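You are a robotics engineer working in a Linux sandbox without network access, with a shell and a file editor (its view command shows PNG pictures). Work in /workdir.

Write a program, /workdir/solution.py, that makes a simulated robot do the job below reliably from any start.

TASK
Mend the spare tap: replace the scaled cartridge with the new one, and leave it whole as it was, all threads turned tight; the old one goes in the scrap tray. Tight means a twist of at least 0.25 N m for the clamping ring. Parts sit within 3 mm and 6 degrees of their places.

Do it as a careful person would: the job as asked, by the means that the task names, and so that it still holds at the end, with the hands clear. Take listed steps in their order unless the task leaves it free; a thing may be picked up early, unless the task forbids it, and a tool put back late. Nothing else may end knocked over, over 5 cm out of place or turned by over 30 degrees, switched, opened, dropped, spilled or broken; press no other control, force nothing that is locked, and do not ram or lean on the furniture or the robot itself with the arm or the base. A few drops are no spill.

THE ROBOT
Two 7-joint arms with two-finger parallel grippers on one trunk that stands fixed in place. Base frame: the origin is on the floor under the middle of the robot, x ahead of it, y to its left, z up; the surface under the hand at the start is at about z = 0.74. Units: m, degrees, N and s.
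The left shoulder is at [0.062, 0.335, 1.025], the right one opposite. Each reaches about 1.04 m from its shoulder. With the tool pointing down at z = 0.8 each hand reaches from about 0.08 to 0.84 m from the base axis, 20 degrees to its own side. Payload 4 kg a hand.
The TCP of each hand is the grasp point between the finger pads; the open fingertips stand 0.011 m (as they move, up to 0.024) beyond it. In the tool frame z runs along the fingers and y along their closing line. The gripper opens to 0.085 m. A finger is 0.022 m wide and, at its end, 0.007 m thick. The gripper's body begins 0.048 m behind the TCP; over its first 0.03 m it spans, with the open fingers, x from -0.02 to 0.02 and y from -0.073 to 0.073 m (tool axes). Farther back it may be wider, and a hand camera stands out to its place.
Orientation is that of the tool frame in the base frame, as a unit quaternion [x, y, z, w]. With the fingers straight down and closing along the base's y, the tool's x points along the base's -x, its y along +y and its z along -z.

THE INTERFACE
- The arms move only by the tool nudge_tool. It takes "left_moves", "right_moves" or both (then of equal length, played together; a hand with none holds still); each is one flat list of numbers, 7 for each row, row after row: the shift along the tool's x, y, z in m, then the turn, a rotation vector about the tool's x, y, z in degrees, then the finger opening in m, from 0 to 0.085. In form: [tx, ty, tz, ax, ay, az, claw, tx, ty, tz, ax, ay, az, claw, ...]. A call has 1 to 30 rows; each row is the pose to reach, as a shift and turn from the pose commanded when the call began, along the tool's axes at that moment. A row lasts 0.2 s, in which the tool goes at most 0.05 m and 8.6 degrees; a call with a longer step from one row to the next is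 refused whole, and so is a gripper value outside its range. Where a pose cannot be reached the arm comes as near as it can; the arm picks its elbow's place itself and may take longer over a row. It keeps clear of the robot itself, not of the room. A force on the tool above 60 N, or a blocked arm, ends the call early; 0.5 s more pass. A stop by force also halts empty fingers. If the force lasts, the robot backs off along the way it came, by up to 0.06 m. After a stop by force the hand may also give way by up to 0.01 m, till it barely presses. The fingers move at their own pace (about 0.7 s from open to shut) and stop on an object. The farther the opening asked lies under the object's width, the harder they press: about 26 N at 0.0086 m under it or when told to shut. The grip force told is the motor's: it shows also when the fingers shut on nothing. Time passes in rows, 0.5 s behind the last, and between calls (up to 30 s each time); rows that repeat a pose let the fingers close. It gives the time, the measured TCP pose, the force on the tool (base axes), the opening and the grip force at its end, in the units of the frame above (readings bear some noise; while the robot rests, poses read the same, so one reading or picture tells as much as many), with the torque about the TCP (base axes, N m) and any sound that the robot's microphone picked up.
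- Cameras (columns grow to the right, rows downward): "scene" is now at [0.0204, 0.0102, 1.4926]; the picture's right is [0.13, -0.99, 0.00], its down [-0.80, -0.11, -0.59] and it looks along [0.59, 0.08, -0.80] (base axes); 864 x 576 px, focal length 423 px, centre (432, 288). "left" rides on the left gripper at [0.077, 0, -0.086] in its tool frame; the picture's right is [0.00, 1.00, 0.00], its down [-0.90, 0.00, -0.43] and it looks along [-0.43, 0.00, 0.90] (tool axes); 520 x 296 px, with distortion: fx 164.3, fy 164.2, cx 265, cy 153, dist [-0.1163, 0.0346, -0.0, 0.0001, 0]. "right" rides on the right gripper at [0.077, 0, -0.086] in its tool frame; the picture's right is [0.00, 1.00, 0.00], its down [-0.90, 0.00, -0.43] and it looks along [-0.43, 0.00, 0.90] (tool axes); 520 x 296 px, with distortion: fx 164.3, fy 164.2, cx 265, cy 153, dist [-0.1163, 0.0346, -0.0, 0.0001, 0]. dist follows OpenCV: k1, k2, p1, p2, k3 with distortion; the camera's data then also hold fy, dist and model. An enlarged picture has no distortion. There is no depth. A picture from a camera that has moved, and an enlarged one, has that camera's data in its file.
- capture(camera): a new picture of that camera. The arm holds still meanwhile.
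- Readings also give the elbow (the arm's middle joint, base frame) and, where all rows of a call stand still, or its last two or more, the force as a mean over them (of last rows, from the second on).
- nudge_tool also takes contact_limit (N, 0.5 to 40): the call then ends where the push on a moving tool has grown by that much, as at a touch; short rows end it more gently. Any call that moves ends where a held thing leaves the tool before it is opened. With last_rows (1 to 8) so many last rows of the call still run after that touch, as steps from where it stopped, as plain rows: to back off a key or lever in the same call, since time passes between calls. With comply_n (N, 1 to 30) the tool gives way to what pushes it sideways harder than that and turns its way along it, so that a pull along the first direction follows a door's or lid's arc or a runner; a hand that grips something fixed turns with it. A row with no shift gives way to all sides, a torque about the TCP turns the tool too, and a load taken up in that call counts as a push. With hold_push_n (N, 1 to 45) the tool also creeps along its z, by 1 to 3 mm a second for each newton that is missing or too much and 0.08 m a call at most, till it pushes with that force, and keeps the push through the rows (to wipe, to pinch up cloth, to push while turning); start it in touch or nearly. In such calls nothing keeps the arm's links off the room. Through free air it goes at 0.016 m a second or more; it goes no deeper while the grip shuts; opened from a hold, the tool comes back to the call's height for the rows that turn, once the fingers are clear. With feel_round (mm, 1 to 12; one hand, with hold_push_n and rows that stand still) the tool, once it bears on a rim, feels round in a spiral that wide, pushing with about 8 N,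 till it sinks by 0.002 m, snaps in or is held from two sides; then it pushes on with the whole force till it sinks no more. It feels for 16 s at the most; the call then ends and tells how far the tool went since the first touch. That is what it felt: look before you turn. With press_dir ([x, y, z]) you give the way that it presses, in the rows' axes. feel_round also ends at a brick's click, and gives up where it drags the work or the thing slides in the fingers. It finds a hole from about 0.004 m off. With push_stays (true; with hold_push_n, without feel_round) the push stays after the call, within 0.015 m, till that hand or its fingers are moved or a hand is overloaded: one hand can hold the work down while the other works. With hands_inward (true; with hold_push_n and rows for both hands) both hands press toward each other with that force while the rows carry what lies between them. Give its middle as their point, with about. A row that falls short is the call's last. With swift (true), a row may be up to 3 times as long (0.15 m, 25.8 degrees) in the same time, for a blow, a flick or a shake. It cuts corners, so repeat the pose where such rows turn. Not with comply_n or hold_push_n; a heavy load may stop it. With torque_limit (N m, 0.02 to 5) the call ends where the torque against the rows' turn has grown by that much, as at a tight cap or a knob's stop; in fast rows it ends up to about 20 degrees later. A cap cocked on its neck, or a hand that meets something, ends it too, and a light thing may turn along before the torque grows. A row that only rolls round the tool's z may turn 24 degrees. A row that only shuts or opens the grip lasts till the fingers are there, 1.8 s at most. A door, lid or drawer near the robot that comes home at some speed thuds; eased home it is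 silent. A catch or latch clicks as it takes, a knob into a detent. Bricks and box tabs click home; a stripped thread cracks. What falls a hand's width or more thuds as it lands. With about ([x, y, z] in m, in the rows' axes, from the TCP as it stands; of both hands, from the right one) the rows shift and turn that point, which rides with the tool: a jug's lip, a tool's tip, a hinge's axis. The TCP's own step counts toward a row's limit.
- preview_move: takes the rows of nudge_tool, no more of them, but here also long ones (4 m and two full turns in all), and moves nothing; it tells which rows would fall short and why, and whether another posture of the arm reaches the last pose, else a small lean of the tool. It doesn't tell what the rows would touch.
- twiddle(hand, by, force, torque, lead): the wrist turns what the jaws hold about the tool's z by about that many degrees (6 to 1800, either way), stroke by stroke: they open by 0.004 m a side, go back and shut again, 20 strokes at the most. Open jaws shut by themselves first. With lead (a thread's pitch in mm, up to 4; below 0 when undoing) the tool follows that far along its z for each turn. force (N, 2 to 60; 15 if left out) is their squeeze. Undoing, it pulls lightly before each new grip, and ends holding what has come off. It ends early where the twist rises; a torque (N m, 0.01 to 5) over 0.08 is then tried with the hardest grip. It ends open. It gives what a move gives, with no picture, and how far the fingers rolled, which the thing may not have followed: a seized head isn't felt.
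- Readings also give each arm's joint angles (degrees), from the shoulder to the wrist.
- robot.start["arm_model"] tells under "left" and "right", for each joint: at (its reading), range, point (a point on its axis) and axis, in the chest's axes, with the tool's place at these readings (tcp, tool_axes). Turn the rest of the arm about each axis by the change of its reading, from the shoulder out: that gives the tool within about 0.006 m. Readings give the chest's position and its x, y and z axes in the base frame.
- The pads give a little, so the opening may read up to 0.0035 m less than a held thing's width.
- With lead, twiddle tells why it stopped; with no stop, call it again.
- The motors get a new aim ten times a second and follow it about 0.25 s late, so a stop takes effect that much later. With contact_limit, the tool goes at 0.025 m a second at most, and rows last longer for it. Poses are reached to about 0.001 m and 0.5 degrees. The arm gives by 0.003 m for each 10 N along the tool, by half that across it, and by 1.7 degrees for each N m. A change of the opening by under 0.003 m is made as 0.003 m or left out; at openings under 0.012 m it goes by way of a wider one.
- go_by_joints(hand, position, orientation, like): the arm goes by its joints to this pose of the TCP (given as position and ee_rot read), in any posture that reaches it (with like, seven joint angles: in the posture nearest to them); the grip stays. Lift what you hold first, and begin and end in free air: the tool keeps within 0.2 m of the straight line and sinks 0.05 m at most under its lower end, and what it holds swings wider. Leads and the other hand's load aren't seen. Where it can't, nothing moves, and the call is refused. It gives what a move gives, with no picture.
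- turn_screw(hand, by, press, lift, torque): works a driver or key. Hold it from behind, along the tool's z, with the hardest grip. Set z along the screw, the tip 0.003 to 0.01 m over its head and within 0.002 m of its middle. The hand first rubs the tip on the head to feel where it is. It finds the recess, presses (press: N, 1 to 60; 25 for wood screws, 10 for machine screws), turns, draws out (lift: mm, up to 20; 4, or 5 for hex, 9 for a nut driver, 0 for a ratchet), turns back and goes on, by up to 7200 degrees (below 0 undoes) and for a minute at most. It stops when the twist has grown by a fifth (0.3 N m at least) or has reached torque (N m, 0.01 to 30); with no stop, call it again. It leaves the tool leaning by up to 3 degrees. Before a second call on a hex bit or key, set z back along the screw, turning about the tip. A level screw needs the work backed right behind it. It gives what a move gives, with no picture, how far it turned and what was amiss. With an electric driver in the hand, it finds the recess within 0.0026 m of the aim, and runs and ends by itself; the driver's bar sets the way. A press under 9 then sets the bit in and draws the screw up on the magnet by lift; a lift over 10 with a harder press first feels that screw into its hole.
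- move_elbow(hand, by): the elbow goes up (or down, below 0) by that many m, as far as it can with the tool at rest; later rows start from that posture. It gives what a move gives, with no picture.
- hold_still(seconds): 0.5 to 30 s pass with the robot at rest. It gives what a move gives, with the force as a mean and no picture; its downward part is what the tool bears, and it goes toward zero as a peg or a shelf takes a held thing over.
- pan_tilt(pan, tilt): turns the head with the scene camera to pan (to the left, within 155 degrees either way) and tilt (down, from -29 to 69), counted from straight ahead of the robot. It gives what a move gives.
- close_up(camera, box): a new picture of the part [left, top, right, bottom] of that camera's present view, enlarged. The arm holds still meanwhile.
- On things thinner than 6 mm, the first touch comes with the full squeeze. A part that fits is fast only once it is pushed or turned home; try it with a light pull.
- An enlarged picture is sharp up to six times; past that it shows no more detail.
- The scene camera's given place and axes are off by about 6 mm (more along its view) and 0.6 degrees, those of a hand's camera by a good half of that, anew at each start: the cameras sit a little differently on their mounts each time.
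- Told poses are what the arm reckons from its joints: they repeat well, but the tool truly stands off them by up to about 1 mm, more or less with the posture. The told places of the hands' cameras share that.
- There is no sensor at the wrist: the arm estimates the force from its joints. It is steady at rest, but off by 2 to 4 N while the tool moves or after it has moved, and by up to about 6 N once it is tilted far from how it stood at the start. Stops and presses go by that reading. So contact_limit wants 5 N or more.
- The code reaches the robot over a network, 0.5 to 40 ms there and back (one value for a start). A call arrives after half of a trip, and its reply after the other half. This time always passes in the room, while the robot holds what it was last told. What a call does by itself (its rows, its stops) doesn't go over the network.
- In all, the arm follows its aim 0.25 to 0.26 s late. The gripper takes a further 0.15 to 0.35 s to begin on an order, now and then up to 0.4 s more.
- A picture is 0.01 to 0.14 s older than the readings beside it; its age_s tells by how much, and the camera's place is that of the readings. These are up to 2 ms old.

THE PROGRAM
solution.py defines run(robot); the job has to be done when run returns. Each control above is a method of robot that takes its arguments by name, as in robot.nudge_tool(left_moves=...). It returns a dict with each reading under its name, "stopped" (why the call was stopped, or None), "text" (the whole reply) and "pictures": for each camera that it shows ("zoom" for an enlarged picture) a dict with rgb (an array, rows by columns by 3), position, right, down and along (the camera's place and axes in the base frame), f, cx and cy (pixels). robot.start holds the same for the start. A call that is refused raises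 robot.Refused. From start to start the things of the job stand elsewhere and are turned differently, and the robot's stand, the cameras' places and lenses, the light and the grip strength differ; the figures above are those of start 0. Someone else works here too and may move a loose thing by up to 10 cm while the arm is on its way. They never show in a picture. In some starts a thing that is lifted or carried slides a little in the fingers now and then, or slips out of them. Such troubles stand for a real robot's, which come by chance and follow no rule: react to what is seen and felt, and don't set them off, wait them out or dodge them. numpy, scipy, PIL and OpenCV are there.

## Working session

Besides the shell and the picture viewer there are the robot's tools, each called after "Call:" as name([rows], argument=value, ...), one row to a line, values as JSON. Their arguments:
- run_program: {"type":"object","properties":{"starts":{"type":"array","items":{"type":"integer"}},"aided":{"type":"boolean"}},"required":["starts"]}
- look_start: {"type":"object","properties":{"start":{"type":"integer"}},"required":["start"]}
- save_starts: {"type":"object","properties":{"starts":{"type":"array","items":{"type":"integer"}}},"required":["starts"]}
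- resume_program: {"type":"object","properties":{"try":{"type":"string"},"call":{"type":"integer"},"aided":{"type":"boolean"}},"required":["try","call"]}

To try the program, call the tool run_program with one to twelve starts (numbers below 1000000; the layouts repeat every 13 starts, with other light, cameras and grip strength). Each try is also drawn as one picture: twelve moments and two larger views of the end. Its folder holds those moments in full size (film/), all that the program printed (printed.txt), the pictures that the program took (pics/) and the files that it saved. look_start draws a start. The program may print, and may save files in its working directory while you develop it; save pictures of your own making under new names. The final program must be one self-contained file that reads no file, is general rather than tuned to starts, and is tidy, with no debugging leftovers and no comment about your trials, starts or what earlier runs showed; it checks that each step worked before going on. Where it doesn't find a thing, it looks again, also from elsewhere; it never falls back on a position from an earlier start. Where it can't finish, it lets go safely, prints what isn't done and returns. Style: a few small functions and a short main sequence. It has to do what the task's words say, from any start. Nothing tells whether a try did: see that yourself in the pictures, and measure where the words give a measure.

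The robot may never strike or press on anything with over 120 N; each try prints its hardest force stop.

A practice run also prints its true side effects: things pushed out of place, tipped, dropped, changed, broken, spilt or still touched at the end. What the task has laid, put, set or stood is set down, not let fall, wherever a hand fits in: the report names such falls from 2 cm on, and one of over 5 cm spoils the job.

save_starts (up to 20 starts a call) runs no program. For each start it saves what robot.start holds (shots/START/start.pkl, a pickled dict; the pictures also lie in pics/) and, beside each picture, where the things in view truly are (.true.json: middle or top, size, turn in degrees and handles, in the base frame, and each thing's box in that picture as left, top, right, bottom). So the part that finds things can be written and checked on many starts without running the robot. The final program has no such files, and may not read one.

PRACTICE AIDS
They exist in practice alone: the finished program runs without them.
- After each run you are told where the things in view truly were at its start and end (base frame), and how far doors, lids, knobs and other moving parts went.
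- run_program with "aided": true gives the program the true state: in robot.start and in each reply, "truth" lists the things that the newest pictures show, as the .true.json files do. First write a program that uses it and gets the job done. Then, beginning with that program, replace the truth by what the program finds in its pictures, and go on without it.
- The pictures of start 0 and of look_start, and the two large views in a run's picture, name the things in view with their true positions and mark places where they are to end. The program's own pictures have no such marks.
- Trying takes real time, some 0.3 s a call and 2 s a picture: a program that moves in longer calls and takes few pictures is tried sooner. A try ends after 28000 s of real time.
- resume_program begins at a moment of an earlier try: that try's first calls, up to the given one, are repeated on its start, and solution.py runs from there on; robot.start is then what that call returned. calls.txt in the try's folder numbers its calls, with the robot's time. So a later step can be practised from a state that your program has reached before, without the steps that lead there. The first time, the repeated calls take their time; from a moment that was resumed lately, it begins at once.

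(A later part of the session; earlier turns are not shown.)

```bash
cd /workdir; cat src/e_job.py src/f_find.py
```

```text
# ------------------------------------------------------------------ what is known of the bench

class Job:
    """arm: the arm that works on the tap; busy: the arm that is over the bench; fitted: the parts on the tap, with
    their poses in its frame; taken, missed: spots at which setting down, and hand poses at which a grip, failed;
    caution: the limit under which the arms travel after a knock."""

    def __init__(self, robot):
        self.robot, self.reply = robot, robot.start
        self.arms = [Arm(self, "left"), Arm(self, "right")]
        self.arm = self.busy = None
        self.table, self.snapped = 0.74, False
        self.taken, self.missed, self.caution = [], [], {}
        self.bench = self.first_view = None
        self.board, self.tap, self.tray, self.leaflet = board(), tap(), tray(), leaflet()
        self.lever, self.shroud, self.ring = lever(), shroud(), ring()
        self.old, self.new = cartridge("scaled cartridge", "tan"), cartridge("new cartridge", "blue")
        self.parts = [self.lever, self.shroud, self.ring, self.old, self.new]
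        self.things = [self.board, self.tap, self.tray, self.leaflet, *self.parts]
        self.fitted = {part: up(part.seat) for part in (self.old, self.ring, self.shroud, self.lever)}

    def close_up(self, camera, pixels, whole):
        """An enlarged picture of the box round these pixels of a camera's whole picture."""
        size = np.array(whole["rgb"].shape[1::-1])
        low = np.clip(pixels.min(0) - 8, 0, size - 50)
        high = np.clip(pixels.max(0) + 8, low + 50, size)
        return self.robot.close_up(camera=camera, box=[int(v) for v in (*low, *high)])["pictures"]["zoom"]

    def shape(self, thing):
        """A thing's solids; the tap's include the parts fitted to it."""
        parts = self.fitted.items() if thing is self.tap else ()
        return thing.solids + [s for part, m in parts for s in moved(m, part.solids)]

    def note(self, thing, m):
        thing.pose, thing.lost = m, False
        for part, seat in self.fitted.items() if thing is self.tap else ():
            part.pose, part.lost = m @ seat, False

    def note_fitted(self, part, height=0.0):
        self.fitted[part] = up(part.seat + height)
        self.note(self.tap, self.tap.pose)

    def height(self, part):
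        """How far above its seat a fitted part is."""
        return self.fitted[part][2, 3] - part.seat

    def others(self, thing):
        return [t for t in self.things if t is not thing and not t.lost]

    def obstacles(self, without, above):
        """Points on all other things, as far as they rise above a height."""
        points = np.concatenate([apply(t.pose, t.skin) for t in self.others(without)] + [np.full((1, 3), 9)])
        return cKDTree(points[points[:, 2] > above])

    def floor_under(self, places, without=None):
        """The height of the surface under each place."""
        heights = np.full(len(places), self.table)
        for thing in (self.board, self.tray, self.tap):
            if thing is not without and not thing.lost:
                deck, local = thing.solids[0].corners, apply(inv(thing.pose), places)
                over = ((local > deck.min(0)) & (local < deck.max(0)))[:, :2].all(1)
                heights[over] = thing.pose[2, 3] + deck[:, 2].max()
        return heights

    def floors(self, place, doubt, without=None):
        """The heights of the surfaces that may lie under a place."""
        return sorted(set(self.floor_under(place + grid((-doubt, 0, doubt), (-doubt, 0, doubt)), without)))

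    def stands_free(self, part, m):
        """Whether the part is upright in this pose, with no step or other thing near enough to prop it up."""
        points = apply(m, part.skin)
        return tilt_of(m) < 3 and np.ptp(self.floor_under(points)) == 0 and \
            clearance(self.obstacles(part, m[2, 3] + 0.004), points) > 0.012

    def in_tray(self, part):
        return (abs(apply(inv(self.tray.pose), part.place())) < (0.045, 0.055, 0.05)).all()

    def on_axis(self, part):
        """Whether the part is in or on top of the tap."""
        return gap(part.pose, self.tap.pose) < 0.02 and part.pose[2, 3] > self.tap.pose[2, 3] + 0.07


def clearance(obstacles, points):
    """How far the points keep from the obstacles, up to 5 cm."""
    return min(obstacles.query(points, distance_upper_bound=0.05)[0].min(), 0.05)


def arc(job, arm, goal):
    """Poses from here to the goal, raised as far as the things in the way demand."""
    obstacles = job.obstacles(arm.part, job.table + 0.015)
    load = apply(arm.hold, arm.part.skin) if arm.part else hand_shape(arm.opening)[1]
    body = np.concatenate([hand_shape(arm.span)[1], load])
    line, needed = arm.path(goal, 0.025), []
    for m in line:
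        points = apply(m, body)
        rise = max(0, job.table + 0.03 - points[:, 2].min())
        while clearance(obstacles, points + (0, 0, rise)) < 0.012 or rise < 0.2 and arm.straightens(up(rise) @ m):
            rise += 0.005
        needed.append(m[2, 3] + rise)
    ridge = np.minimum(np.maximum.accumulate(needed), np.maximum.accumulate(needed[::-1])[::-1])
    ridge, poses = maximum_filter1d(ridge, 5), line[:1]
    for m, height in zip([line[0], *line, line[-1]], [ridge[0], *ridge, needed[-1]]):
        climb = height - poses[-1][2, 3]
        poses += [up(h - m[2, 3]) @ m for h in np.linspace(height - climb, height, 2 + int(abs(climb) / 0.025))[1:]]
    return poses


def clear_stem(job, arm):
    """Lift the held part slowly till the fingers, should it slip, can no longer shut on the tap's stem."""
    rise = job.tap.pose[2, 3] + job.old.seat + job.old.skin[:, 2].max() + fingertips(0) + 0.003 - arm.pose[2, 3]
    if rise > 0.003:
        inject_catch(job, arm, "lift", rise)  #dev
        if arm.feel(up(rise) @ arm.pose, 10):
            arm.give_up()
            raise Mishap("the part caught on the tap")


def travel(job, arm, goal):
    """Go to the goal, or as near above it as is clear. The other arm makes way first."""
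    if job.busy not in (arm, None):
        rest(job, job.busy)
    if arm.part and job.on_axis(arm.part):
        clear_stem(job, arm)
    job.busy, poses = arm, arc(job, arm, goal)
    inject(job, arm, poses)  #dev
    if arm.follow(poses, **job.caution):
        job.caution = {"contact_limit": 20}
        raise Mishap("the arm met something on its way")
    arm.raise_elbow()
    if norm(arm.pose[:3, 3] - poses[-1][:3, 3]) > 0.006:
        arm.move(poses[-1])
    if norm(arm.pose[:3, 3] - poses[-1][:3, 3]) > 0.015:
        arm.unwind()
        raise OutOfReach("the arm did not get there")


def rest(job, arm):
    travel(job, arm, arm.over(arm.shoulder + (0.3, 0, 0.06)))
    job.busy = None


# ------------------------------------------------------------------ finding things

SEEN, SURE = 0.33, 0.43


def judge(job, pictures, thing, guesses, radius, spread, grain=0.0015, frame=None):
    """(match, pose) of a thing in pictures. Its colour must show there, and counts if it is a telling one."""
    others = [s for t in job.others(thing) if t not in (job.tray, job.board)
              and not (thing is job.tap and t in job.fitted) for s in moved(t.pose, t.solids)]
    for picture in pictures:
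        picture.screens = picture.hand + others
    match, m = fit(pictures, job.shape(thing), guesses, radius, spread, grain, frame)
    points = apply(m, thing.paint)
    paint = np.concatenate([p.colour(thing.colour, points)[0, p.shows(points)[1]] for p in pictures])
    share = paint.sum() / max(len(paint), 12 * len(pictures)) if thing in job.parts else np.mean([*paint, 1])
    log_fit(job, pictures, thing, match, m, share, (guesses, radius, spread, grain, frame))  #dev
    if thing.colour == "plain":
        return match * (share >= 0.5), m
    if thing is job.ring and tilt_of(m) < 75:
        match -= max(0, np.mean([roughness(picture, m) for picture in pictures]) - 0.25)
    return (match + 0.1 * share) * (share > 0.15), m


def roughness(picture, m):
    """How much of the way round the ring's flange shows edges, as the ring's inside would."""
    rims = apply(m, np.array([lathe((radius, 15), (radius, 16)).corners[:36] for radius in np.linspace(15.5, 19.5, 7)]))
    normals = picture.normals(rims, np.cross(m[:3, 2], rims - m[:3, 3]) * 50)
    edges = picture.strength(picture.pixels(rims), normals, 1).max(0)
    return np.mean(edges * picture.shows(rims[3])[1])


def look_at(job, arm, thing):
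    """A picture of a thing; of the tap, its top and the block behind it."""
    if thing is job.tap:
        return arm.look(apply(thing.pose, np.array([(0, 0, 0.09), (0, 0, 0.17)])), 0.04)
    return arm.look(apply(thing.pose, thing.skin[::9]), 0.012)


def measure(job, pictures, thing, guesses, radius, grain=0.0015):
    """(match, pose) of a thing, taken to rest as guessed unless the pictures tell otherwise."""
    match, m = judge(job, pictures, thing, guesses, radius, FLAT, grain)
    if thing in job.parts and match > SEEN / 2:
        better, n = judge(job, pictures, thing, thing.lookalikes(m), 0.0045, UNEVEN)
        differs = abs(n[2, 3] - m[2, 3]) > 0.005 or axis_angle(m, n) > 4
        if better > match + 0.1 and differs and not job.stands_free(thing, m):
            m = n
        match = max(match, better - 0.05)
    return match, m


def confirm(job, picture, thing, radius=0.012):
    """Measure a thing near where it is thought to be."""
    match, m = measure(job, [picture], thing, [thing.pose], radius)
    if match < SEEN:
        thing.lost = True
        raise Mishap(f"the {thing.name} is not where it was")
    job.note(thing, m)


def viewpoints(job, arm, place, height):
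    """Up to three poses at a height from which the hand's camera sees a place: from above, then as unlike as can be."""
    def worth(option):
        _, eye, flaw = option
        return min((norm(eye - other) for _, other, _ in chosen), default=-gap(pose(eye), pose(place))) - flaw

    obstacles, tap = job.obstacles(None, height - 0.06), [] if job.tap.lost else moved(job.tap.pose, job.tap.solids)
    corners, options, chosen = place + grid((-0.02, 0.02), (-0.02, 0.02)), [], []
    for heading, slope in itertools.product(range(0, 360, 30), (-0.2, 0, 0.3, 0.6)):
        aside = slope * (height - arm.mount[2, 3] - place[2])
        m = arm.over(np.array([*place[:2], height]), heading) @ pose((aside - arm.mount[0, 3], 0, 0))
        eye = (m @ arm.mount)[:3, 3]
        if arm.strain(m) < np.inf and clearance(obstacles, apply(m, hand_shape(WIDE)[1])) > 0.014:
            options.append((m, eye, 0.1 * hidden(tap, corners, eye).sum() + arm.strain(m) / 3000))
    for _ in range(3 if options else 0):
        chosen.append(max(options, key=worth))
    return [m for m, _, _ in chosen]


def views(job, place, reach, count=3, height=0.235):
    """Pictures of a place from several sides, by the hand in use if it gets there, with the known parts rubbed out."""
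    def unhandy(arm):
        return arm.strain(arm.over(place + (0, 0, 0.05))) == np.inf, arm is not (job.busy or job.arm)

    for arm in sorted(job.arms, key=unhandy):
        if poses := viewpoints(job, arm, place, job.table + height)[:count]:
            break
    arm.opening, pictures = arm.opening if arm.part else WIDE, []
    for m in poses:
        with contextlib.suppress(OutOfReach):
            travel(job, arm, m)
            pictures.append(arm.look(place + [(0, 0, -0.02), (0, 0, 0.04)], reach))
    for picture, part in itertools.product(pictures, job.parts):
        if not part.lost and not job.on_axis(part):
            picture.blank(apply(part.pose, part.skin))
    return pictures


def find(job, pictures, thing, cells):
    """(match, pose) of a thing within 3 cm of one of these places, however it lies."""
    patch, props = grid(*[np.linspace(-0.04, 0.04, 30)] * 2), job.obstacles(thing, job.table + 0.02)
    cells = [cell for cell in cells if any(p.colour(thing.colour, cell + patch).mean() > 0.01 for p in pictures)]
    spots = [pose((*cell[:2], floor)) for cell in cells for floor in job.floors(cell, 0.03, thing)]
    propped = [spot for spot in spots if props.query(spot[:3, 3])[0] < 0.055]
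    groups = [[spot @ m for m in thing.attitudes(tilt) for spot in spots] for tilt in thing.rests]
    groups.append([spot @ m for tilt in thing.leans for m in thing.attitudes(tilt) for spot in propped])
    return best_of(measure(job, pictures, thing, guesses, 0.03, 0.003) for guesses in groups if guesses)


def find_on_tap(job, pictures, part):
    """(match, pose) of a part that has fallen onto the tap's top."""
    upright = [job.tap.pose @ up(part.seat + rise) for rise in np.arange(0.002, 0.04, 0.006)]
    tipped = [n for m in upright for angle in (15, 30, 55) for n in part.tipped(m, angle)]
    return best_of([judge(job, pictures, part, upright, 0.006, UNEVEN),
                    judge(job, pictures, part, tipped, 0.02, UNEVEN, 0.002)])


def overview(job):
    """An enlarged picture of the bench from the head's camera, with the hands out of the way."""
    if job.busy:
        rest(job, job.busy)
    return Picture(job.close_up("scene", *job.bench))


def slope_of(image):
    return norm(np.dstack([cv2.Sobel(image, -1, *d) for d in ((1, 0), (0, 1))]), axis=2)


def changes(job):
    """Places where the head's camera sees edges that were not there at first, though no part is known to be there."""
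    first = job.first_view
    before, now = (np.log(cv2.GaussianBlur(p.rgb.astype(np.float32), (0, 0), 1.5) + 20) for p in (first, overview(job)))
    change = (np.minimum(slope_of(now), slope_of(now - before)) > 0.28).astype(np.float32)
    seats = [apply(job.tap.pose @ up(part.seat), part.skin) for part in job.parts]
    known = [apply(part.pose, part.skin) for part in job.parts if not part.lost]
    for points in seats + known + [apply(arm.pose, hand_shape(WIDE)[1]) for arm in job.arms]:
        change[first.cover(points, 8)] = 0
    places = apply(job.board.pose, grid(np.arange(-0.42, 0.42, 0.004), np.arange(-0.33, 0.16, 0.004)))
    places[:, 2] = job.floor_under(places) + 0.015
    share = sample(cv2.GaussianBlur(change, (0, 0), 0.015 * first.scale(places)), first.pixels(places)[None])[0]
    log_changes(job, before, now, change)  #dev
    while share.max() > 0.25:
        patch = norm(places - places[share.argmax()], axis=1) < 0.06
        place = np.average(places[patch], 0, share[patch] ** 2)
        log(f"CHANGE {place} {share.max():.2f}")  #dev
        share[norm(places - place, axis=1) < 0.045] = share[share.argmax()] = 0
        yield place


def suspects(job, thing):
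    """Places where a lost thing may be, likeliest first; in the end the whole bench is looked over."""
    last = (job.board if thing.pose is None else thing).place()
    top = [apply(job.tap.pose, np.array([0, 0, 0.145]))] if thing in job.parts else []
    if top and thing.pose is not None and job.on_axis(thing):
        yield top.pop()
    if thing in job.parts:
        yield from itertools.islice(changes(job), 4)
    yield np.array([*last[:2], job.table + 0.025])
    yield from top
    tiles = apply(job.board.pose, grid(np.arange(-0.4, 0.41, 0.2), np.arange(-0.35, 0.06, 0.2)) + (0, 0, 0.025))
    for tile in sorted(tiles, key=lambda tile: norm(tile - last)):
        match, m = find(job, views(job, tile, 0.17, 1), thing, tile + grid(*[np.arange(-0.09, 0.1, 0.06)] * 2))
        if match > SEEN:
            yield apply(m, thing.middle)


def search(job, thing):
    """Look for a thing place by place. A doubtful find is taken only if no better one turns up,
    and one that was made before has led nowhere, so it counts for less."""
    best, reach = (0, None), 0.03 + norm(thing.middle - thing.skin, axis=1).max()
    for count, place in enumerate(suspects(job, thing)):
        on_tap, pictures = place[2] > job.table + 0.12, views(job, place, reach)
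        match, m = find_on_tap(job, pictures, thing) if on_tap and pictures else find(job, pictures, thing, [place])
        log_find(job, pictures, thing, place, (match, m))  #dev
        best = best_of([best, (match and match - 0.06 * sum(gap(m, old) < 0.015 for old in thing.finds), m)])
        if best[0] > max(SURE - 0.03 * count, SEEN):
            thing.finds.append(best[1])
            return job.note(thing, best[1])
    raise Stuck(f"the {thing.name} was not found")


def find_lug(job, part):
    """Look straight down on a standing cartridge from close by, and turn its pose so that x points to its lug."""
    part.lost, lug = True, grid((0.019, 0.0195), (-0.001, 0, 0.001)) + (0, 0, 0.036)
    for height in (0.12, 0.17, 0.235):
        if pictures := views(job, part.place(), 0.025, 1, part.pose[2, 3] - job.table + height):
            match, m = judge(job, pictures, part, [part.pose @ pose(heading=h) for h in range(0, 90, 10)], 0.0045, FLAT)
            if match > SEEN:
                m = max((m @ pose(heading=h) for h in range(0, 360, 90)),
                        key=lambda n: pictures[0].colour(part.colour, apply(n, lug)).mean())
                log_lug(job, pictures, part, m, lug)  #dev
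                return job.note(part, m)
    raise Mishap(f"the {part.name}'s lug was not seen")


def biggest_patch(picture, colour, height):
    """Where the biggest patch of a colour lies on a level plane: its outline's points, or None."""
    xs, ys = np.arange(0.2, 1.0, 0.003), np.arange(-0.7, 0.7, 0.003)
    mask = picture.colour(colour, (grid(xs, ys) + (0, 0, height)).reshape(len(xs), len(ys), 3)) > 0.5
    mask = cv2.morphologyEx(mask.astype(np.uint8), cv2.MORPH_OPEN, np.ones((3, 3)))
    mask = cv2.morphologyEx(mask, cv2.MORPH_CLOSE, np.ones((25, 25)))
    patches = cv2.findContours(mask, cv2.RETR_EXTERNAL, cv2.CHAIN_APPROX_NONE)[0]
    if patches:
        columns, rows = max(patches, key=cv2.contourArea)[:, 0].T
        return np.transpose([xs[rows], ys[columns]]).astype(np.float32)


def find_board(job):
    """Turn the head till it sees the red board whole; gives that picture."""
    for pan in (None, 0, 25, -25):
        if pan is not None:
            job.reply = job.robot.pan_tilt(pan=pan, tilt=50)
        shot = job.robot.capture(camera="scene")["pictures"]["scene"]
        patch = biggest_patch(Picture(shot), "red", job.table + 0.008)
        if patch is not None:
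            middle, sides, angle = cv2.minAreaRect(patch)
            if abs(max(sides) - 0.53) < 0.08:
                heading = (angle + 90 * (sides[1] > sides[0])) % 180 - 180
                for thing in (job.board, job.leaflet):
                    job.note(thing, pose((*middle, job.table), heading))
                return shot
    raise Stuck("the work board was not found")


def survey(job):
    """Find the board, tap, tray and new cartridge roughly, with the head's camera."""
    for arm in job.arms:
        rest(job, arm)
        arm.learn_camera()
    shot = find_board(job)
    at = Picture(shot).pixels(apply(job.board.pose, grid((-0.36, 0.36), (-0.33, 0.3))))
    job.bench = np.transpose([at.real, at.imag]), shot
    job.first_view = picture = overview(job)
    for thing, turn in ((job.tap, 360), (job.tray, 180)):
        guesses = [job.board.pose @ pose((x, 0, 0.008), h) for x in (-0.13, 0.13) for h in range(0, turn, 15)]
        match, m = judge(job, [picture], thing, guesses, 0.13, FLAT, 0.004)
        if match > 0.2:
            job.note(thing, m)
            picture.blank(apply(m, thing.skin))
    patch = biggest_patch(picture, "blue", job.table + 0.025)
    if patch is not None:
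        job.new.pose = pose((*patch.mean(0), job.table))
    for thing in (job.tap, job.tray):
        if thing.lost:
            search(job, thing)
    job.arm = min(job.arms, key=lambda arm: max(norm(arm.stretch(job.tap.pose[:3, 3] + (0, 0, 0.21))),
                                                norm(arm.stretch(job.tray.pose[:3, 3] + (0, 0, 0.08))) - 0.02))


def measure_tap(job):
    """Find the tap exactly with the working hand's camera, and feel how high it is."""
    arm, tap = job.arm, job.tap
    rough = tap.pose

    def above(height):
        return arm.over(apply(tap.pose, np.array([0, 0, 0.17 + fingertips(0) + height])))

    if tap.lost:
        search(job, tap)
    arm.opening = 0.0
    travel(job, arm, above(0.035))
    confirm(job, look_at(job, arm, tap), tap, 0.04)
    arm.move(above(0.015))
    if not arm.feel(above(-0.015)):
        raise Mishap("the tap's top was not felt")
    rise = arm.pose[2, 3] - above(0)[2, 3]
    log(f"rise {rise:.4f} tcp z {arm.pose[2, 3]:.4f}")  #dev
    arm.let_go()
    job.table += rise
    job.note(tap, up(rise) @ tap.pose)
    if gap(tap.pose, rough) < 0.04:
        shift = pose(tap.pose[:3, 3] - rough[:3, 3])
        job.first_view.camera = shift @ job.first_view.camera
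        for thing in (job.board, job.leaflet, job.tray, job.new):
            thing.pose = None if thing.pose is None else shift @ thing.pose
```

```bash
cd /workdir; ls runs/045_start85 runs/045_start85/film; grep -n "TRUTH" runs/045_start85/log.txt | sed -n 5,16p | cut -c1-300; grep -h "set down" runs/045_start*/log.txt | awk '{print $NF}' | sort -n | tail -8; grep -l "hardest at" runs/04[0-5]_start*/log.txt | wc -l; for f in runs/04[3-5]_start*/log.txt; do h=$(grep -o "hardest at [0-9]* N" $f | tail -1); [ -n "$h" ] && echo $f $h; done
```

```text
runs/045_start85:
calls.txt
change_142.jpg
change_165.jpg
change_17.jpg
change_186.jpg
change_207.jpg
change_310.jpg
film
film.png
finds.pkl
fits.pkl
log.txt
pics
printed.txt
solution.py

runs/045_start85/film:
00_0s.png
01_21s.png
02_62s.png
03_89s.png
04_117s.png
05_150s.png
06_207s.png
07_259s.png
08_324s.png
09_402s.png
10_555s.png
11_638s.png
59:  54  105.6 TRUTH new car [0.543, -0.159, 0.783] y144.0 t0; clampin [0.643, 0.01, 0.874] y0.0 t0
69:  63  122.9 TRUTH new car [0.543, -0.159, 0.783] y144.0 t0; clampin [0.643, 0.01, 0.875] y-145.0 t0
79:  72  139.4 TRUTH new car [0.543, -0.159, 0.783] y144.0 t0; clampin [0.643, 0.01, 0.876] y130.0 t0
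90:  82  157.0 TRUTH new car [0.543, -0.159, 0.783] y144.0 t0; clampin [0.643, 0.01, 0.877] y45.0 t0
101:  92  174.3 TRUTH new car [0.543, -0.159, 0.783] y144.0 t0; clampin [0.643, 0.01, 0.878] y-42.0 t0
117: 105  202.7 TRUTH new car [0.543, -0.159, 0.783] y144.0 t0
146: 131  244.8 TRUTH new car [0.645, 0.01, 0.926] y0.0 t0; clampin [0.461, -0.134, 0.747] y56.0 t0
252: 225  433.1 TRUTH new car [0.643, 0.009, 0.875] y0.0 t0; clampin [0.643, 0.011, 0.935] y93.0 t0
262: 233  444.0 TRUTH new car [0.644, 0.008, 0.875] y0.0 t0; clampin [0.643, 0.01, 0.878] y92.0 t0
280: 248  467.5 TRUTH new car [0.644, 0.008, 0.875] y0.0 t0; clampin [0.643, 0.01, 0.877] y126.0 t0
293: 259  486.6 TRUTH new car [0.644, 0.008, 0.875] y0.0 t0; clampin [0.644, 0.01, 0.876] y-178.0 t0
310: 273  508.1 TRUTH new car [0.644, 0.008, 0.875] y0.0 t0; clampin [0.644, 0.01, 0.874] y-108.0 t0
0.0013
0.0016
0.0018
0.0019
0.0033
0.0040
0.0142
0.0158
1
runs/045_start85/log.txt hardest at 60 N
```

```bash
cd /workdir; cat runs/045_start85/printed.txt | tail -30; grep -n "shroud" runs/045_start85/log.txt | cut -c1-260 | head -30; grep  "set down" runs/045_start*/log.txt | awk '$NF>0.003'
```

```text
Trying again: the clamping ring is not where it was.
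 140  260.3 MISHAP the clamping ring is not where it was
Trying again: the clamping ring slipped out of the hand.
 184  350.4 MISHAP the clamping ring slipped out of the hand
Trying again: the clamping ring slipped out of the hand.
 205  390.8 MISHAP the clamping ring slipped out of the hand
Trying again: the shroud slipped out of the hand.
 308  550.3 MISHAP the shroud slipped out of the hand
The tap is mended.
 363  638.0 END real 706
41:  38   78.5 STEP take_off shroud real 94
53:  49   98.5 set down shroud high 0.0142
340: 298  534.9 STEP press_on shroud real 625
342: 301  540.0 FIT 63 shroud match=0.66 col=1.00 p=[0.4607 0.1066 0.7406] h=-89.5 tilt=0.5 TRUE [0.46, 0.107, 0.753] yaw 0.0 tilt 0 err=[ 0.6 -0.4  1. ]
343: 301  540.0 FIT 64 shroud match=0.69 col=1.00 p=[0.4605 0.1069 0.74  ] h=-89.3 tilt=0.3 TRUE [0.46, 0.107, 0.753] yaw 0.0 tilt 0 err=[ 0.6 -0.2  0.5]
351: 308  550.3 MISHAP the shroud slipped out of the hand
357: 319  567.1 FIT 65 shroud match=0.52 col=1.00 p=[0.4595 0.1061 0.7406] h=-89.6 tilt=0.0 TRUE [0.459, 0.106, 0.753] yaw -5.0 tilt 0 err=[0.5 0.1 1.1]
358: 319  567.1 FIT 66 shroud match=0.65 col=1.00 p=[0.4602 0.1061 0.7383] h=-89.2 tilt=1.1 TRUE [0.459, 0.106, 0.753] yaw -5.0 tilt 0 err=[ 1.   0.2 -1.4]
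359: 319  567.1 FIT 67 shroud match=0.17 col=1.00 p=[0.4499 0.0988 0.767 ] h=-148.4 tilt=90.0 TRUE [0.459, 0.106, 0.753] yaw -5.0 tilt 0 err=[-1.  -2.2 14. ]
360: 319  567.1 FIT 68 shroud match=0.23 col=1.00 p=[0.4461 0.0969 0.7606] h=31.9 tilt=101.0 TRUE [0.459, 0.106, 0.753] yaw -5.0 tilt 0 err=[-5.2 -3.8  5.8]
361: 319  567.1 FIT 69 shroud match=0.32 col=1.00 p=[0.4592 0.1064 0.7676] h=88.8 tilt=180.0 TRUE [0.459, 0.106, 0.753] yaw -5.0 tilt 0 err=[0.2 0.4 1.1]
362: 319  567.1 FIT 70 shroud match=0.38 col=1.00 p=[0.4596 0.106  0.7604] h=88.1 tilt=171.2 TRUE [0.459, 0.106, 0.753] yaw -5.0 tilt 0 err=[ 0.7  1.4 -4.9]
363: 319  567.1 FOUND shroud views 3 at [0.459  0.1069 0.7556] match 0.60 [0.4595 0.1061 0.7541] tilt 0 TRUE [0.459, 0.106, 0.753] tilt 0
365: 322  574.9 FIT 71 shroud match=0.66 col=1.00 p=[0.46   0.1058 0.7406] h=-89.2 tilt=0.0 TRUE [0.459, 0.106, 0.753] yaw -5.0 tilt 0 err=[ 1.  -0.2  1.1]
366: 322  574.9 FIT 72 shroud match=0.69 col=1.00 p=[0.46   0.1061 0.74  ] h=-88.7 tilt=0.3 TRUE [0.459, 0.106, 0.753] yaw -5.0 tilt 0 err=[1.  0.1 0.5]
371: 328  585.3 FIT 73 shroud match=0.65 col=1.00 p=[0.646  0.0097 0.9249] h=-89.7 tilt=0.8 TRUE [0.646, 0.009, 0.938] yaw -5.0 tilt 0 err=[0.1 0.5 0.3]
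372: 328  585.3 HOLD shroud shift [-1.  -0.3  0.7] turn [-0.  -0.8 -0.4] now [-0.4 -0.2 22.6]
379: 332  590.0 put_on shroud high 0.0008 off [-0.0001 -0.0001]
380: 332  590.0 put_on shroud high 0.0008 off [-0.0001 -0.0001]
386: 337  596.4 press shroud high 0.0005 snapped False
runs/045_start77/log.txt:  39   80.3 set down new cartridge high 0.0033
runs/045_start78/log.txt: 152  301.9 set down scaled cartridge high 0.0040
runs/045_start85/log.txt:  49   98.5 set down shroud high 0.0142
runs/045_start86/log.txt:  83  167.9 set down lever high 0.0158
```

View /workdir/runs/045_start85/film.png

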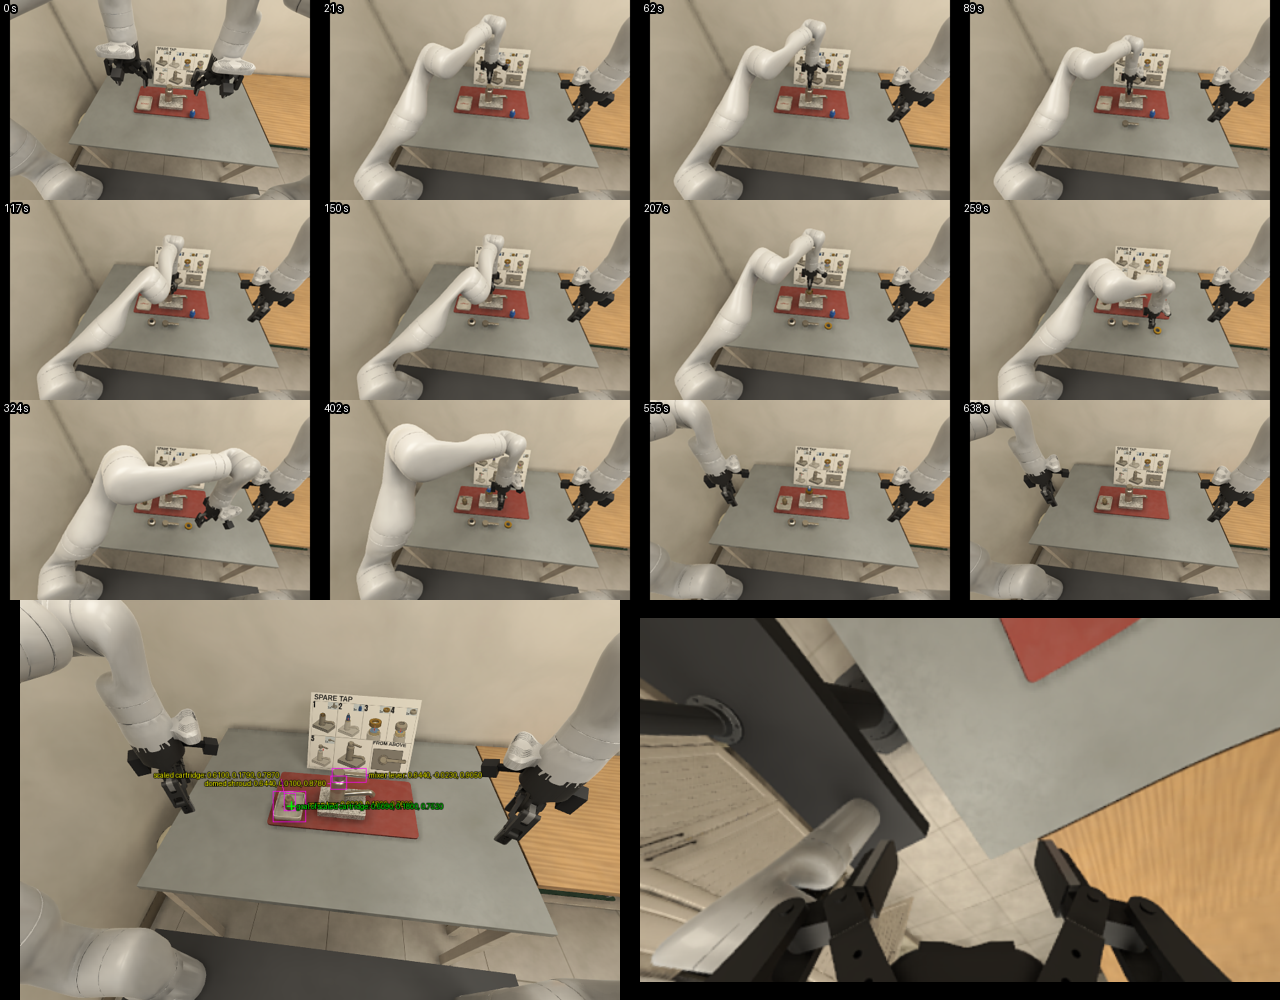

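```bash
cd /workdir; cat dev/vw.py; cat src/b_pic.py; cat src/z_dev.py | sed -n 1,149p
```

```text
"""vw.py run:start:fit[b|e] ... : crops of all views of a logged fit"""
from vis import *
ims = []; g = None
for a in sys.argv[1:]:
    r, s, k = a.split(":"); run = rundir(f"{r}:{s}"); mode = k[-1]; f = fits(run)[int(k.rstrip("be"))]
    for call, camera, px, _ in f["views"]:
        raw = cv2.imread(picfile(run, call - 1))
        if not len(px): continue
        c = px.mean(); h = int(max(abs(px - c).max() * float(os.environ.get("M", 1.4)), 20)); z = 150 / h
        M = np.array([[z, 0, 150 - z * c.real], [0, z, 150 - z * c.imag]])
        im = cv2.warpAffine(raw, M, (300, 300), flags=cv2.INTER_CUBIC)
        if mode == "e":
            g = g or full(); e = cv2.warpAffine(np.abs(g["edges_of"](raw[..., ::-1])).astype(np.float32), M, (300, 300), flags=cv2.INTER_NEAREST)[..., None]
            im = (im * (1 - e) + np.array([255, 0, 255]) * e).astype(np.uint8)
        for p in [] if mode == "b" else (px - c) * z + 150 + 150j:
            cv2.circle(im, (int(p.real * 16), int(p.imag * 16)), 12, (0, 255, 0), -1, cv2.LINE_AA, 4)
        cv2.putText(im, f"{a} {f['match']:.2f} r{h}", (4, 14), 0, 0.45, (0, 255, 255), 1, cv2.LINE_AA)
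        ims.append(im)
sheet(ims, int(os.environ.get("C", 6)))
# ------------------------------------------------------------------ pictures

def camera_pose(shot):
    m = pose(shot["position"])
    m[:3, :3] = Rotation.from_matrix(np.transpose([shot["right"], shot["down"], shot["along"]])).as_matrix()
    return m


def edges_of(rgb):
    """Thin edges as complex numbers: the length is their strength, the angle twice their normal's."""
    soft = cv2.GaussianBlur(rgb.astype(np.float32), (0, 0), 1.3)
    gx, gy = (cv2.Sobel(soft, -1, *d) for d in ((1, 0), (0, 1)))
    gx, gy = (g - 0.5 * g.mean(2, keepdims=True) for g in (gx, gy))
    twice = ((gx + 1j * gy) ** 2).sum(2)
    slope = np.sqrt(twice) * 40
    floor = np.clip(2 * np.percentile(abs(slope), 25), 100, 200)
    thin = cv2.Canny(slope.real.astype(np.int16), slope.imag.astype(np.int16), floor, floor, L2gradient=True)
    return (thin > 0) * twice / (abs(twice) + (floor / 20) ** 2)


def colours_of(rgb):
    """A mask for each colour that things are told by. Brass may glare white."""
    hue, saturation, value = cv2.split(cv2.cvtColor(cv2.blur(rgb, (3, 3)).astype(np.float32), cv2.COLOR_RGB2HSV))
    masks = {"red": (abs(wrap(hue - 2)) < 14) & (saturation > 0.33),
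             "brass": (abs(hue - 45) < 20) & (saturation > np.where(hue > 50, 0.35, 0.58)),
             "blue": (abs(hue - 220) < 25) & (saturation > 0.4)}
    plain, glare = ~np.any(list(masks.values()), 0), value > 225
    tan = (abs(hue - 36) < 16) & (abs(saturation - 0.45) < 0.17)
    return {**masks, "plain": plain, "tan": tan, "brass": masks["brass"] | glare}


class Picture:
    """A picture without distortion. Places in it are complex numbers: column + 1j * row."""

    def __init__(self, shot, mount_error=np.eye(4)):
        self.call, self.told, self.holder = STATE["pic"], camera_pose(shot), None  #dev
        self.rgb, self.camera = shot["rgb"], camera_pose(shot) @ mount_error
        self.f, self.centre = shot["f"], complex(shot["cx"] - 0.5, shot["cy"] - 0.5)
        self.edges, self.colours = edges_of(shot["rgb"]), colours_of(shot["rgb"])
        self.blurred = {}
        self.hand = self.screens = []

    def pixels(self, points):
        seen = apply(inv(self.camera), points)
        return (seen[..., 0] + 1j * seen[..., 1]) / np.maximum(seen[..., 2], 1e-3) * self.f + self.centre

    def scale(self, points):
        """Pixels to the metre at these points."""
        return self.f / norm(points.reshape(-1, 3).mean(0) - self.camera[:3, 3])

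    def normals(self, points, ways):
        run = self.pixels(points + 1e-4 * ways) - self.pixels(points)
        return 1j * run / (abs(run) + 1e-12)

    def colour(self, name, points):
        return sample(self.colours[name].astype(np.float32), np.atleast_2d(self.pixels(points)))

    def shows(self, points):
        """Which of the points lie within the picture, and which of those nothing screens."""
        at, (rows, columns) = self.pixels(points), self.edges.shape
        within = (at.real > 0) & (at.real < columns) & (at.imag > 0) & (at.imag < rows)
        return within, within & ~hidden(self.screens, points, self.camera[:3, 3])

    def cover(self, points, margin):
        """The patch in which these points are seen, widened by a margin in pixels."""
        at, mask = self.pixels(points), np.zeros(self.edges.shape, np.uint8)
        cv2.fillConvexPoly(mask, cv2.convexHull(np.transpose([at.real, at.imag]).astype(np.int32)), 1)
        return cv2.dilate(mask, np.ones((2 * margin + 1,) * 2)) > 0

    def blank(self, points):
        """Rub out the edges where these points are seen."""
        self.edges[self.cover(points, 2)] = 0
        self.blurred = {}

    def strength(self, at, normals, blur):
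        """How nearly each place lies on an edge with that normal, up to 1."""
        blur = max(1, round(blur))
        if blur not in self.blurred:
            edges = self.edges * abs(self.edges) if blur > 2 else self.edges
            parts = np.dstack([edges.real, edges.imag]).astype(np.float32)
            self.blurred[blur] = cv2.GaussianBlur(parts, (0, 0), blur) * blur * 2.5
        found, wanted = sample(self.blurred[blur], at), normals ** 2
        return np.minimum(found[..., 0] * wanted.real + found[..., 1] * wanted.imag, 1)

    def outline(self, solids, m, spacing=0.0015):
        """The part of the outline that this picture shows, and the number of its points with nothing screened."""
        points, ways = outline(solids, apply(inv(m), self.camera[:3, 3]), spacing)
        points, ways = apply(m, points), ways @ m[:3, :3].T
        within, clear = self.shows(points)
        return points[clear], ways[clear], within.sum()

    def support(self, solids, m, shifts, grain):
        """For each shift of the pose, how many of the outline's points lie on edges; and out of how many."""
        points, ways, shown = self.outline(solids, m, max(grain, 0.0015))
        count, every = len(points), 1 + len(points) // 200 if len(shifts) > 1 else 1
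        if count < 10:
            return np.zeros(len(shifts)), count, shown
        points, normals = points[::every], self.normals(points[::every], ways[::every])
        strength = self.strength(self.pixels(points + shifts[:, None]), normals, grain * self.scale(points))
        return strength.mean(1) * count, count, shown

    def misses(self, solids, m, reach):
        """Pairs the outline with the edges within reach; gives the misses (mm) as a function of the pose."""
        points, ways, _ = self.outline(solids, m)
        if not len(points):
            return lambda _: []
        normals, scale, offsets = self.normals(points, ways), self.scale(points), np.linspace(-1, 1, 25)
        probes = self.pixels(points)[:, None] + normals[:, None] * offsets * max(reach * scale, 2)
        strength = self.strength(probes, normals[:, None], 1) * np.exp(-1.5 * offsets ** 2)
        goals = probes[np.arange(len(points)), strength.argmax(1)]
        weights, own = strength.max(1).clip(0) * 1000 / scale, apply(inv(m), points)
        return lambda new: weights * ((self.pixels(apply(new, own)) - goals) / normals).real


def sample(image, at):
    """The image's values at a table of places."""
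    return cv2.remap(image, at.real.astype(np.float32), at.imag.astype(np.float32), cv2.INTER_LINEAR)


def match_of(pictures, solids, m, shifts=np.zeros((1, 3)), grain=0.0004):
    """For each shift of the pose, the share of the outline that lies on edges."""
    supported, clear, shown = map(sum, zip(*(p.support(solids, m, shifts, grain) for p in pictures)))
    return supported / max(clear, 0.6 * shown, 50 * len(pictures))


def refine(pictures, solids, m, reach, spread, frame):
    """The pose near m that suits the edges best; spread tells how far each shift and turn may be off."""
    def residuals(y):
        new = changed(m, y * spread, frame)
        return np.concatenate([y, *(miss(new) for miss in misses)])

    x = np.zeros(6)
    for within in np.geomspace(reach, 0.0007, 6):
        misses = [p.misses(solids, changed(m, x * spread, frame), within) for p in pictures]
        x = least_squares(residuals, x, method="lm", max_nfev=14).x
    return changed(m, x * spread, frame)


def best_of(found):
    """The best of some pairs (match, pose)."""
    return max(found, key=lambda f: f[0], default=(0, None))


def fit(pictures, solids, guesses, radius, spread, grain=0.0015, frame=None):
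    """(match, pose) of the best fit. Each guess is slid about within the radius in steps of grain,
    and the best few are refined."""
    steps = np.arange(-round(radius / grain), round(radius / grain) + 1) * grain
    shifts, rough = grid(steps, steps), []
    for m in guesses:
        match = match_of(pictures, solids, m, shifts, grain)
        for _ in range(2):
            best = match.argmax()
            rough.append((match[best], pose(shifts[best]) @ m))
            match[norm(shifts - shifts[best], axis=1) < 3 * grain] = -1
    rough.sort(key=lambda r: -r[0])
    fine = [refine(pictures, solids, m, 1.7 * grain, spread, frame) for _, m in rough[:min(3 + len(guesses) // 40, 12)]]
    return best_of((match_of(pictures, solids, m)[0], m) for m in fine)


# How far a pose may be off: its shifts in mm and its turns in degrees.
FLAT = np.array([10, 10, 0, 0, 0, 10])
UNEVEN = np.array([10, 10, 2, 4, 4, 10])
IN_HAND = np.array([3, 0.3, 2, 0.3, 3, 3])
ON_MOUNT = np.array([5, 5, 5, 0.4, 0.4, 0.4])




# ---- development logging
import time, pickle, traceback
np.set_printoptions(precision=4, suppress=True, linewidth=170)
LOG, FITS, STATE = [], [], {"truth": {}, "t": 0, "calls": 0, "t0": time.time(), "pic": 0}
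NAMES = {"lever": "mixer lever", "shroud": "domed shroud", "tap": "spare tap"}
def log(text, loud=False):
    line = f"{STATE['calls']:4d} {STATE['t']:6.1f} {text}"
    with open("log.txt", "a") as f: f.write(line + "\n")
    if loud: print(line)
class Spy:
    def __init__(s, robot): s._r = robot
    def __getattr__(s, name):
        a = getattr(s._r, name)
        if name in ("start", "Refused"): return a
        def call(**kw):
            r = a(**kw); STATE["calls"] += 1; STATE["t"] = r.get("time", STATE["t"])
            if "pictures" in r and r["pictures"]:
                STATE["pic"] = STATE["calls"] + 1
                STATE["truth"] = {t["name"]: t for t in r.get("truth", [])}
            return r
        return call
def log_move(arm, goal, options):
    r = arm.job.reply; m = arm.pose
    extra = [l[:100] for l in r["text"].split("\n") if not l.startswith(("left_", "right_", "chest", "head", "time")) and "joints allow" not in l]
    err = (m[:3, 3] - goal[:3, 3]) * 1000 if goal[2, 3] > 0.1 else ""
    log(f"   {arm.side[0]} p={m[:3, 3]} h={heading_of(m):.1f} tilt={180 - tilt_of(m):.1f} err={err if isinstance(err, str) else err.round(1)} F={arm.read('wrist_force')} Tz={arm.read('wrist_torque')[2]} w={arm.read('width')} wr={arm.wrist:.0f} q56={arm.read('joint angles')[4]:.0f},{arm.read('joint angles')[5]:.0f} {options or ''} {extra or ''}")
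def log_fit(job, pictures, thing, match, m, share, args=None):
    picture = pictures[-1]
    t = STATE["truth"].get(NAMES.get(thing.name, thing.name)); text = ""
    if t and "centre" in t:
        solids = thing.solids
        pts = apply(m, np.concatenate([s.corners for s in solids])); mid = (pts.min(0) + pts.max(0)) / 2
        if thing.name == "tap": mid = apply(m, np.array([0.033, 0, 0.064]))
        text = f"TRUE {t['centre']} yaw {t.get('yaw')} tilt {t.get('tilt')} err={((mid - t['centre']) * 1000).round(1)}"
    log(f"FIT {len(FITS)} {thing.name} match={match:.2f} col={share:.2f} p={m[:3, 3]} h={heading_of(m):.1f} tilt={tilt_of(m):.1f} {text}")
    if thing.name == "tap": log("TRUTH " + "; ".join(f"{n[:7]} {v.get('centre')} y{v.get('yaw')} t{v.get('tilt')}" for n, v in STATE["truth"].items() if n in ("clamping ring", "new cartridge")))
    pts, *_ = picture.outline(job.shape(thing), m)
    FITS.append(dict(name=thing.name, match=match, pose=m, camera=picture.camera, call=picture.call, told=picture.told, all=STATE["truth"], px=picture.pixels(pts).astype(np.complex64), truth=t,
                     fitted={p.name: s for p, s in job.fitted.items()}, hands=[(a.pose, a.read("width"), a.part and a.part.name) for a in job.arms]))
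    FITS[-1].update(views=[(p.call, p.camera, p.pixels(p.outline(job.shape(thing), m)[0]).astype(np.complex64), p.holder) for p in pictures], things={t.name: t.pose for t in job.things if not t.lost})
    with open("fits.pkl", "ab") as f: pickle.dump(FITS[-1:], f)
    FITS[-1] = dict(match=match, pose=m, name=thing.name)
def log_pads(arm, picture, pads, match, m):
    d = inv(arm.pose) @ m
    log(f"FIT {len(FITS)} PADS {arm.side} match={match:.2f} shift {(d[:3, 3] * 1000).round(2)} turn {Rotation.from_matrix(d[:3, :3]).as_rotvec(degrees=True).round(2)}")
    FITS.append(dict(name="pads", match=match, pose=m, camera=picture.camera, call=picture.call, told=picture.told, px=picture.pixels(picture.outline(pads, m)[0]), hands=[(arm.pose, 0.085, None)], args=None, fitted={}))
    with open("fits.pkl", "ab") as f: pickle.dump(FITS[-1:], f)
def log_lug(job, pictures, thing, m, lug):
    log(f"LUG {[round(float(np.mean([p.colour(thing.colour, apply(m @ pose(heading=h), lug)).mean() for p in pictures])), 2) for h in range(0, 360, 90)]} heading {heading_of(m):.1f} TRUE {STATE['truth'].get(thing.name, {}).get('yaw')}-90")
def log_find(job, pictures, thing, place, found):
    t = STATE["truth"].get(NAMES.get(thing.name, thing.name)); m = found[1]
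    log(f"FOUND {thing.name} views {len(pictures)} at {place} match {found[0]:.2f} " + ("" if m is None else f"{apply(m, thing.middle)} tilt {tilt_of(m):.0f}") + (f" TRUE {t['centre']} tilt {t.get('tilt')}" if t else ""))
    with open("finds.pkl", "ab") as f: pickle.dump([dict(name=thing.name, place=place, found=found, truth=t, all=STATE["truth"], call=STATE["calls"], views=[(p.call, p.camera, None, p.holder) for p in pictures],
        fitted={p.name: s for p, s in job.fitted.items()}, things={t.name: t.pose for t in job.things if not t.lost})], f)
def log_hold(arm, m):
    d = inv(arm.pose) @ m @ inv(arm.hold); new = inv(arm.pose) @ m
    log(f"HOLD {arm.part.name} shift {((new[:3, 3] - arm.hold[:3, 3]) * 1000).round(1)} turn {Rotation.from_matrix(d[:3, :3]).as_rotvec(degrees=True).round(1)} now {(new[:3, 3] * 1000).round(1)}")
def log_step(job, step):
    log(f"STEP {step[0].__name__} {step[1].name if len(step) > 1 else ''} real {time.time() - STATE['t0']:.0f}")
def log_mishap(job, mishap):
    log(f"MISHAP {mishap}", True)
def log_end(job):
    log(f"END real {time.time() - STATE['t0']:.0f}", True)
def log_changes(job, before, now, change):
    im = (np.exp(now) - 20).clip(0, 255).astype(np.uint8)[..., ::-1].copy(); im[..., 2][change > 0] = 255
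    cv2.imwrite(f"change_{STATE['calls']}.jpg", im)
DROP = 0
def inject(job, arm, poses):
    """practice only: open the fingers on the way, to practise finding and righting a fallen part"""
    if "rng" not in STATE:
        STATE["rng"], STATE["dropped"] = np.random.default_rng(int(job.robot.start["pictures"]["scene"]["rgb"].sum()) + SEED), []
    rng = STATE["rng"]
    if not arm.part or len(poses) < 8 or arm.part.name in STATE["dropped"] or rng.random() >= DROP or (ONLY and ONLY not in arm.part.name): return
    STATE["dropped"].append(arm.part.name)
    k = min(int(rng.integers(2, 8)), len(poses) - 3); held, part = arm.opening, arm.part
    poses = list(poses[:k + 4])
    if rng.random() < TILT:
        poses = poses[:k + 1]; top = up(0.04) @ poses[-1]; a = rng.uniform(0, 2 * np.pi); t = rng.uniform(30, 60)
        poses += [up(0.02) @ poses[-1]] + [changed(top, np.array([0, 0, 0, s * np.cos(a), s * np.sin(a), 0])) for s in np.linspace(0, t, 10)]
        k = len(poses); poses += [poses[-1]] * 4
    rows = [inv(poses[0]) @ m for m in poses[1:]]
    moves = [float(v) for i, m in enumerate(rows) for v in (*m[:3, 3], *Rotation.from_matrix(m[:3, :3]).as_rotvec(degrees=True), 0.0 if i < k - 1 else arm.held_width + 0.012)]
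    job.reply = job.robot.nudge_tool(**{f"{arm.side}_moves": moves})
    part.pose, part.lost = arm.pose @ arm.hold, True
    arm.grip(arm.held_width + 0.02)
    raise Mishap(f"INJECTED drop of the {part.name}")
SEED, ONLY, TILT = 0, "", 0

TORTURE = ""
def true_now(job, part):
    job.robot.capture(camera="scene"); t = STATE["truth"].get(NAMES.get(part.name, part.name), {})
    return f"{t.get('centre')} yaw {t.get('yaw')} tilt {t.get('tilt')}"
def drop(job, part, rng):
    arm = job.arm
    if not arm.part: pick(job, part, *lay_ready(job, part))
    if part is job.ring and part in job.fitted: unscrew(job, part)
    if part in job.fitted: del job.fitted[part]; arm.move(up(0.02) @ arm.pose, 0.006)
    a = rng.uniform(np.pi * 0.45, np.pi * 1.55); way = np.array([np.cos(a), np.sin(a), 0]); r = rng.uniform(0.0, 0.11)
    top = job.tap.pose[:3, 3] + (0, 0, 0.185 if part not in (job.old, job.new) else 0.145)
    start = pose(top + way * (r - 0.025), heading_of(part.pose)) @ inv(arm.hold)
    if arm.strain(start) == np.inf: start = arm.over(start[:3, 3])
    travel(job, arm, start)
    speed = rng.uniform(0.008, 0.025); tilt = rng.normal(0, 3, 3) * (1, 1, 0) * (rng.random() < 0.6)
    rows = [inv(arm.pose) @ changed(arm.pose, np.array([*(way * speed * k * 1000), *(tilt.clip(-5, 5) * k)])) for k in range(1, 5)]
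    moves = [float(v) for i, m in enumerate(rows) for v in (*m[:3, 3], *Rotation.from_matrix(m[:3, :3]).as_rotvec(degrees=True), arm.held_width + 0.012)]
    job.reply = job.robot.nudge_tool(**{f"{arm.side}_moves": moves})
    part.pose, part.lost = arm.pose @ arm.hold, True
    arm.grip(arm.held_width + 0.02)
def torture(job):
    rng = np.random.default_rng(int(job.robot.start["pictures"]["scene"]["rgb"].sum()) + SEED)
    attempt(job, survey); attempt(job, measure_tap); attempt(job, lay_ready, job.new, job.tap.pose)
    for part, count in zip(job.parts, TORTURE):
        try:
            for n in range(int(count)):
                attempt(job, drop, part, rng); rest(job, job.arm); t0 = STATE["t"]
                log(f"DROPPED {part.name} {true_now(job, part)}", True)
                attempt(job, lay_ready, part)
                log(f"READY {part.name} after {STATE['t'] - t0:.0f} s at {part.place()} tilt {tilt_of(part.pose):.0f}; true {true_now(job, part)}", True)
            if part is job.old: attempt(job, scrap, part)
            elif part is not job.new:
                if not job.arm.part and not job.on_axis(part): attempt(job, lambda job: pick(job, part, *lay_ready(job, part)))
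                attempt(job, take_off, part)
        except Stuck as reason:
            log(f"FAILED {part.name}: {reason}; true {true_now(job, part)}", True)
            if job.busy: job.busy.let_go()
            break
    log_end(job)

CATCH, WHERE, STOP = 0, "", ""
def inject_catch(job, arm, where, rise):
    """practice only: open the fingers for a moment and shut them again, near a support"""
    if "crng" not in STATE:
        STATE["crng"], STATE["caught"] = np.random.default_rng(int(job.robot.start["pictures"]["scene"]["rgb"].sum()) + SEED + 77), []
    rng, part = STATE["crng"], arm.part
    if not part or (where, part.name) in STATE["caught"] or arm.held_width < 0.015 or part is job.lever: return
    if where == "down" and "cartridge" not in part.name: return
    STATE["caught"].append((where, part.name))
    if rng.random() >= CATCH or WHERE not in f'{where} {part.name}': return
    log(f"INJECTED catch {where} {part.name}", True)
    rise = rng.uniform(0, max(rise - 0.012, 0))
    if rise > 0.002: arm.feel(up(rise) @ arm.pose, 10)
    row = lambda z, w: [0, 0, -z, 0, 0, 0, w]
    moves = row(0, arm.held_width + 0.008) + row(0, 0.0)
    for k in range(1, 6 if where == "lift" else 1): moves += row(0.003 * k, 0.0)
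    job.reply = job.robot.nudge_tool(**{f"{arm.side}_moves": [float(v) for v in moves]})
    log_move(arm, arm.pose, {"inj": 1})
    arm.check_hold()
```

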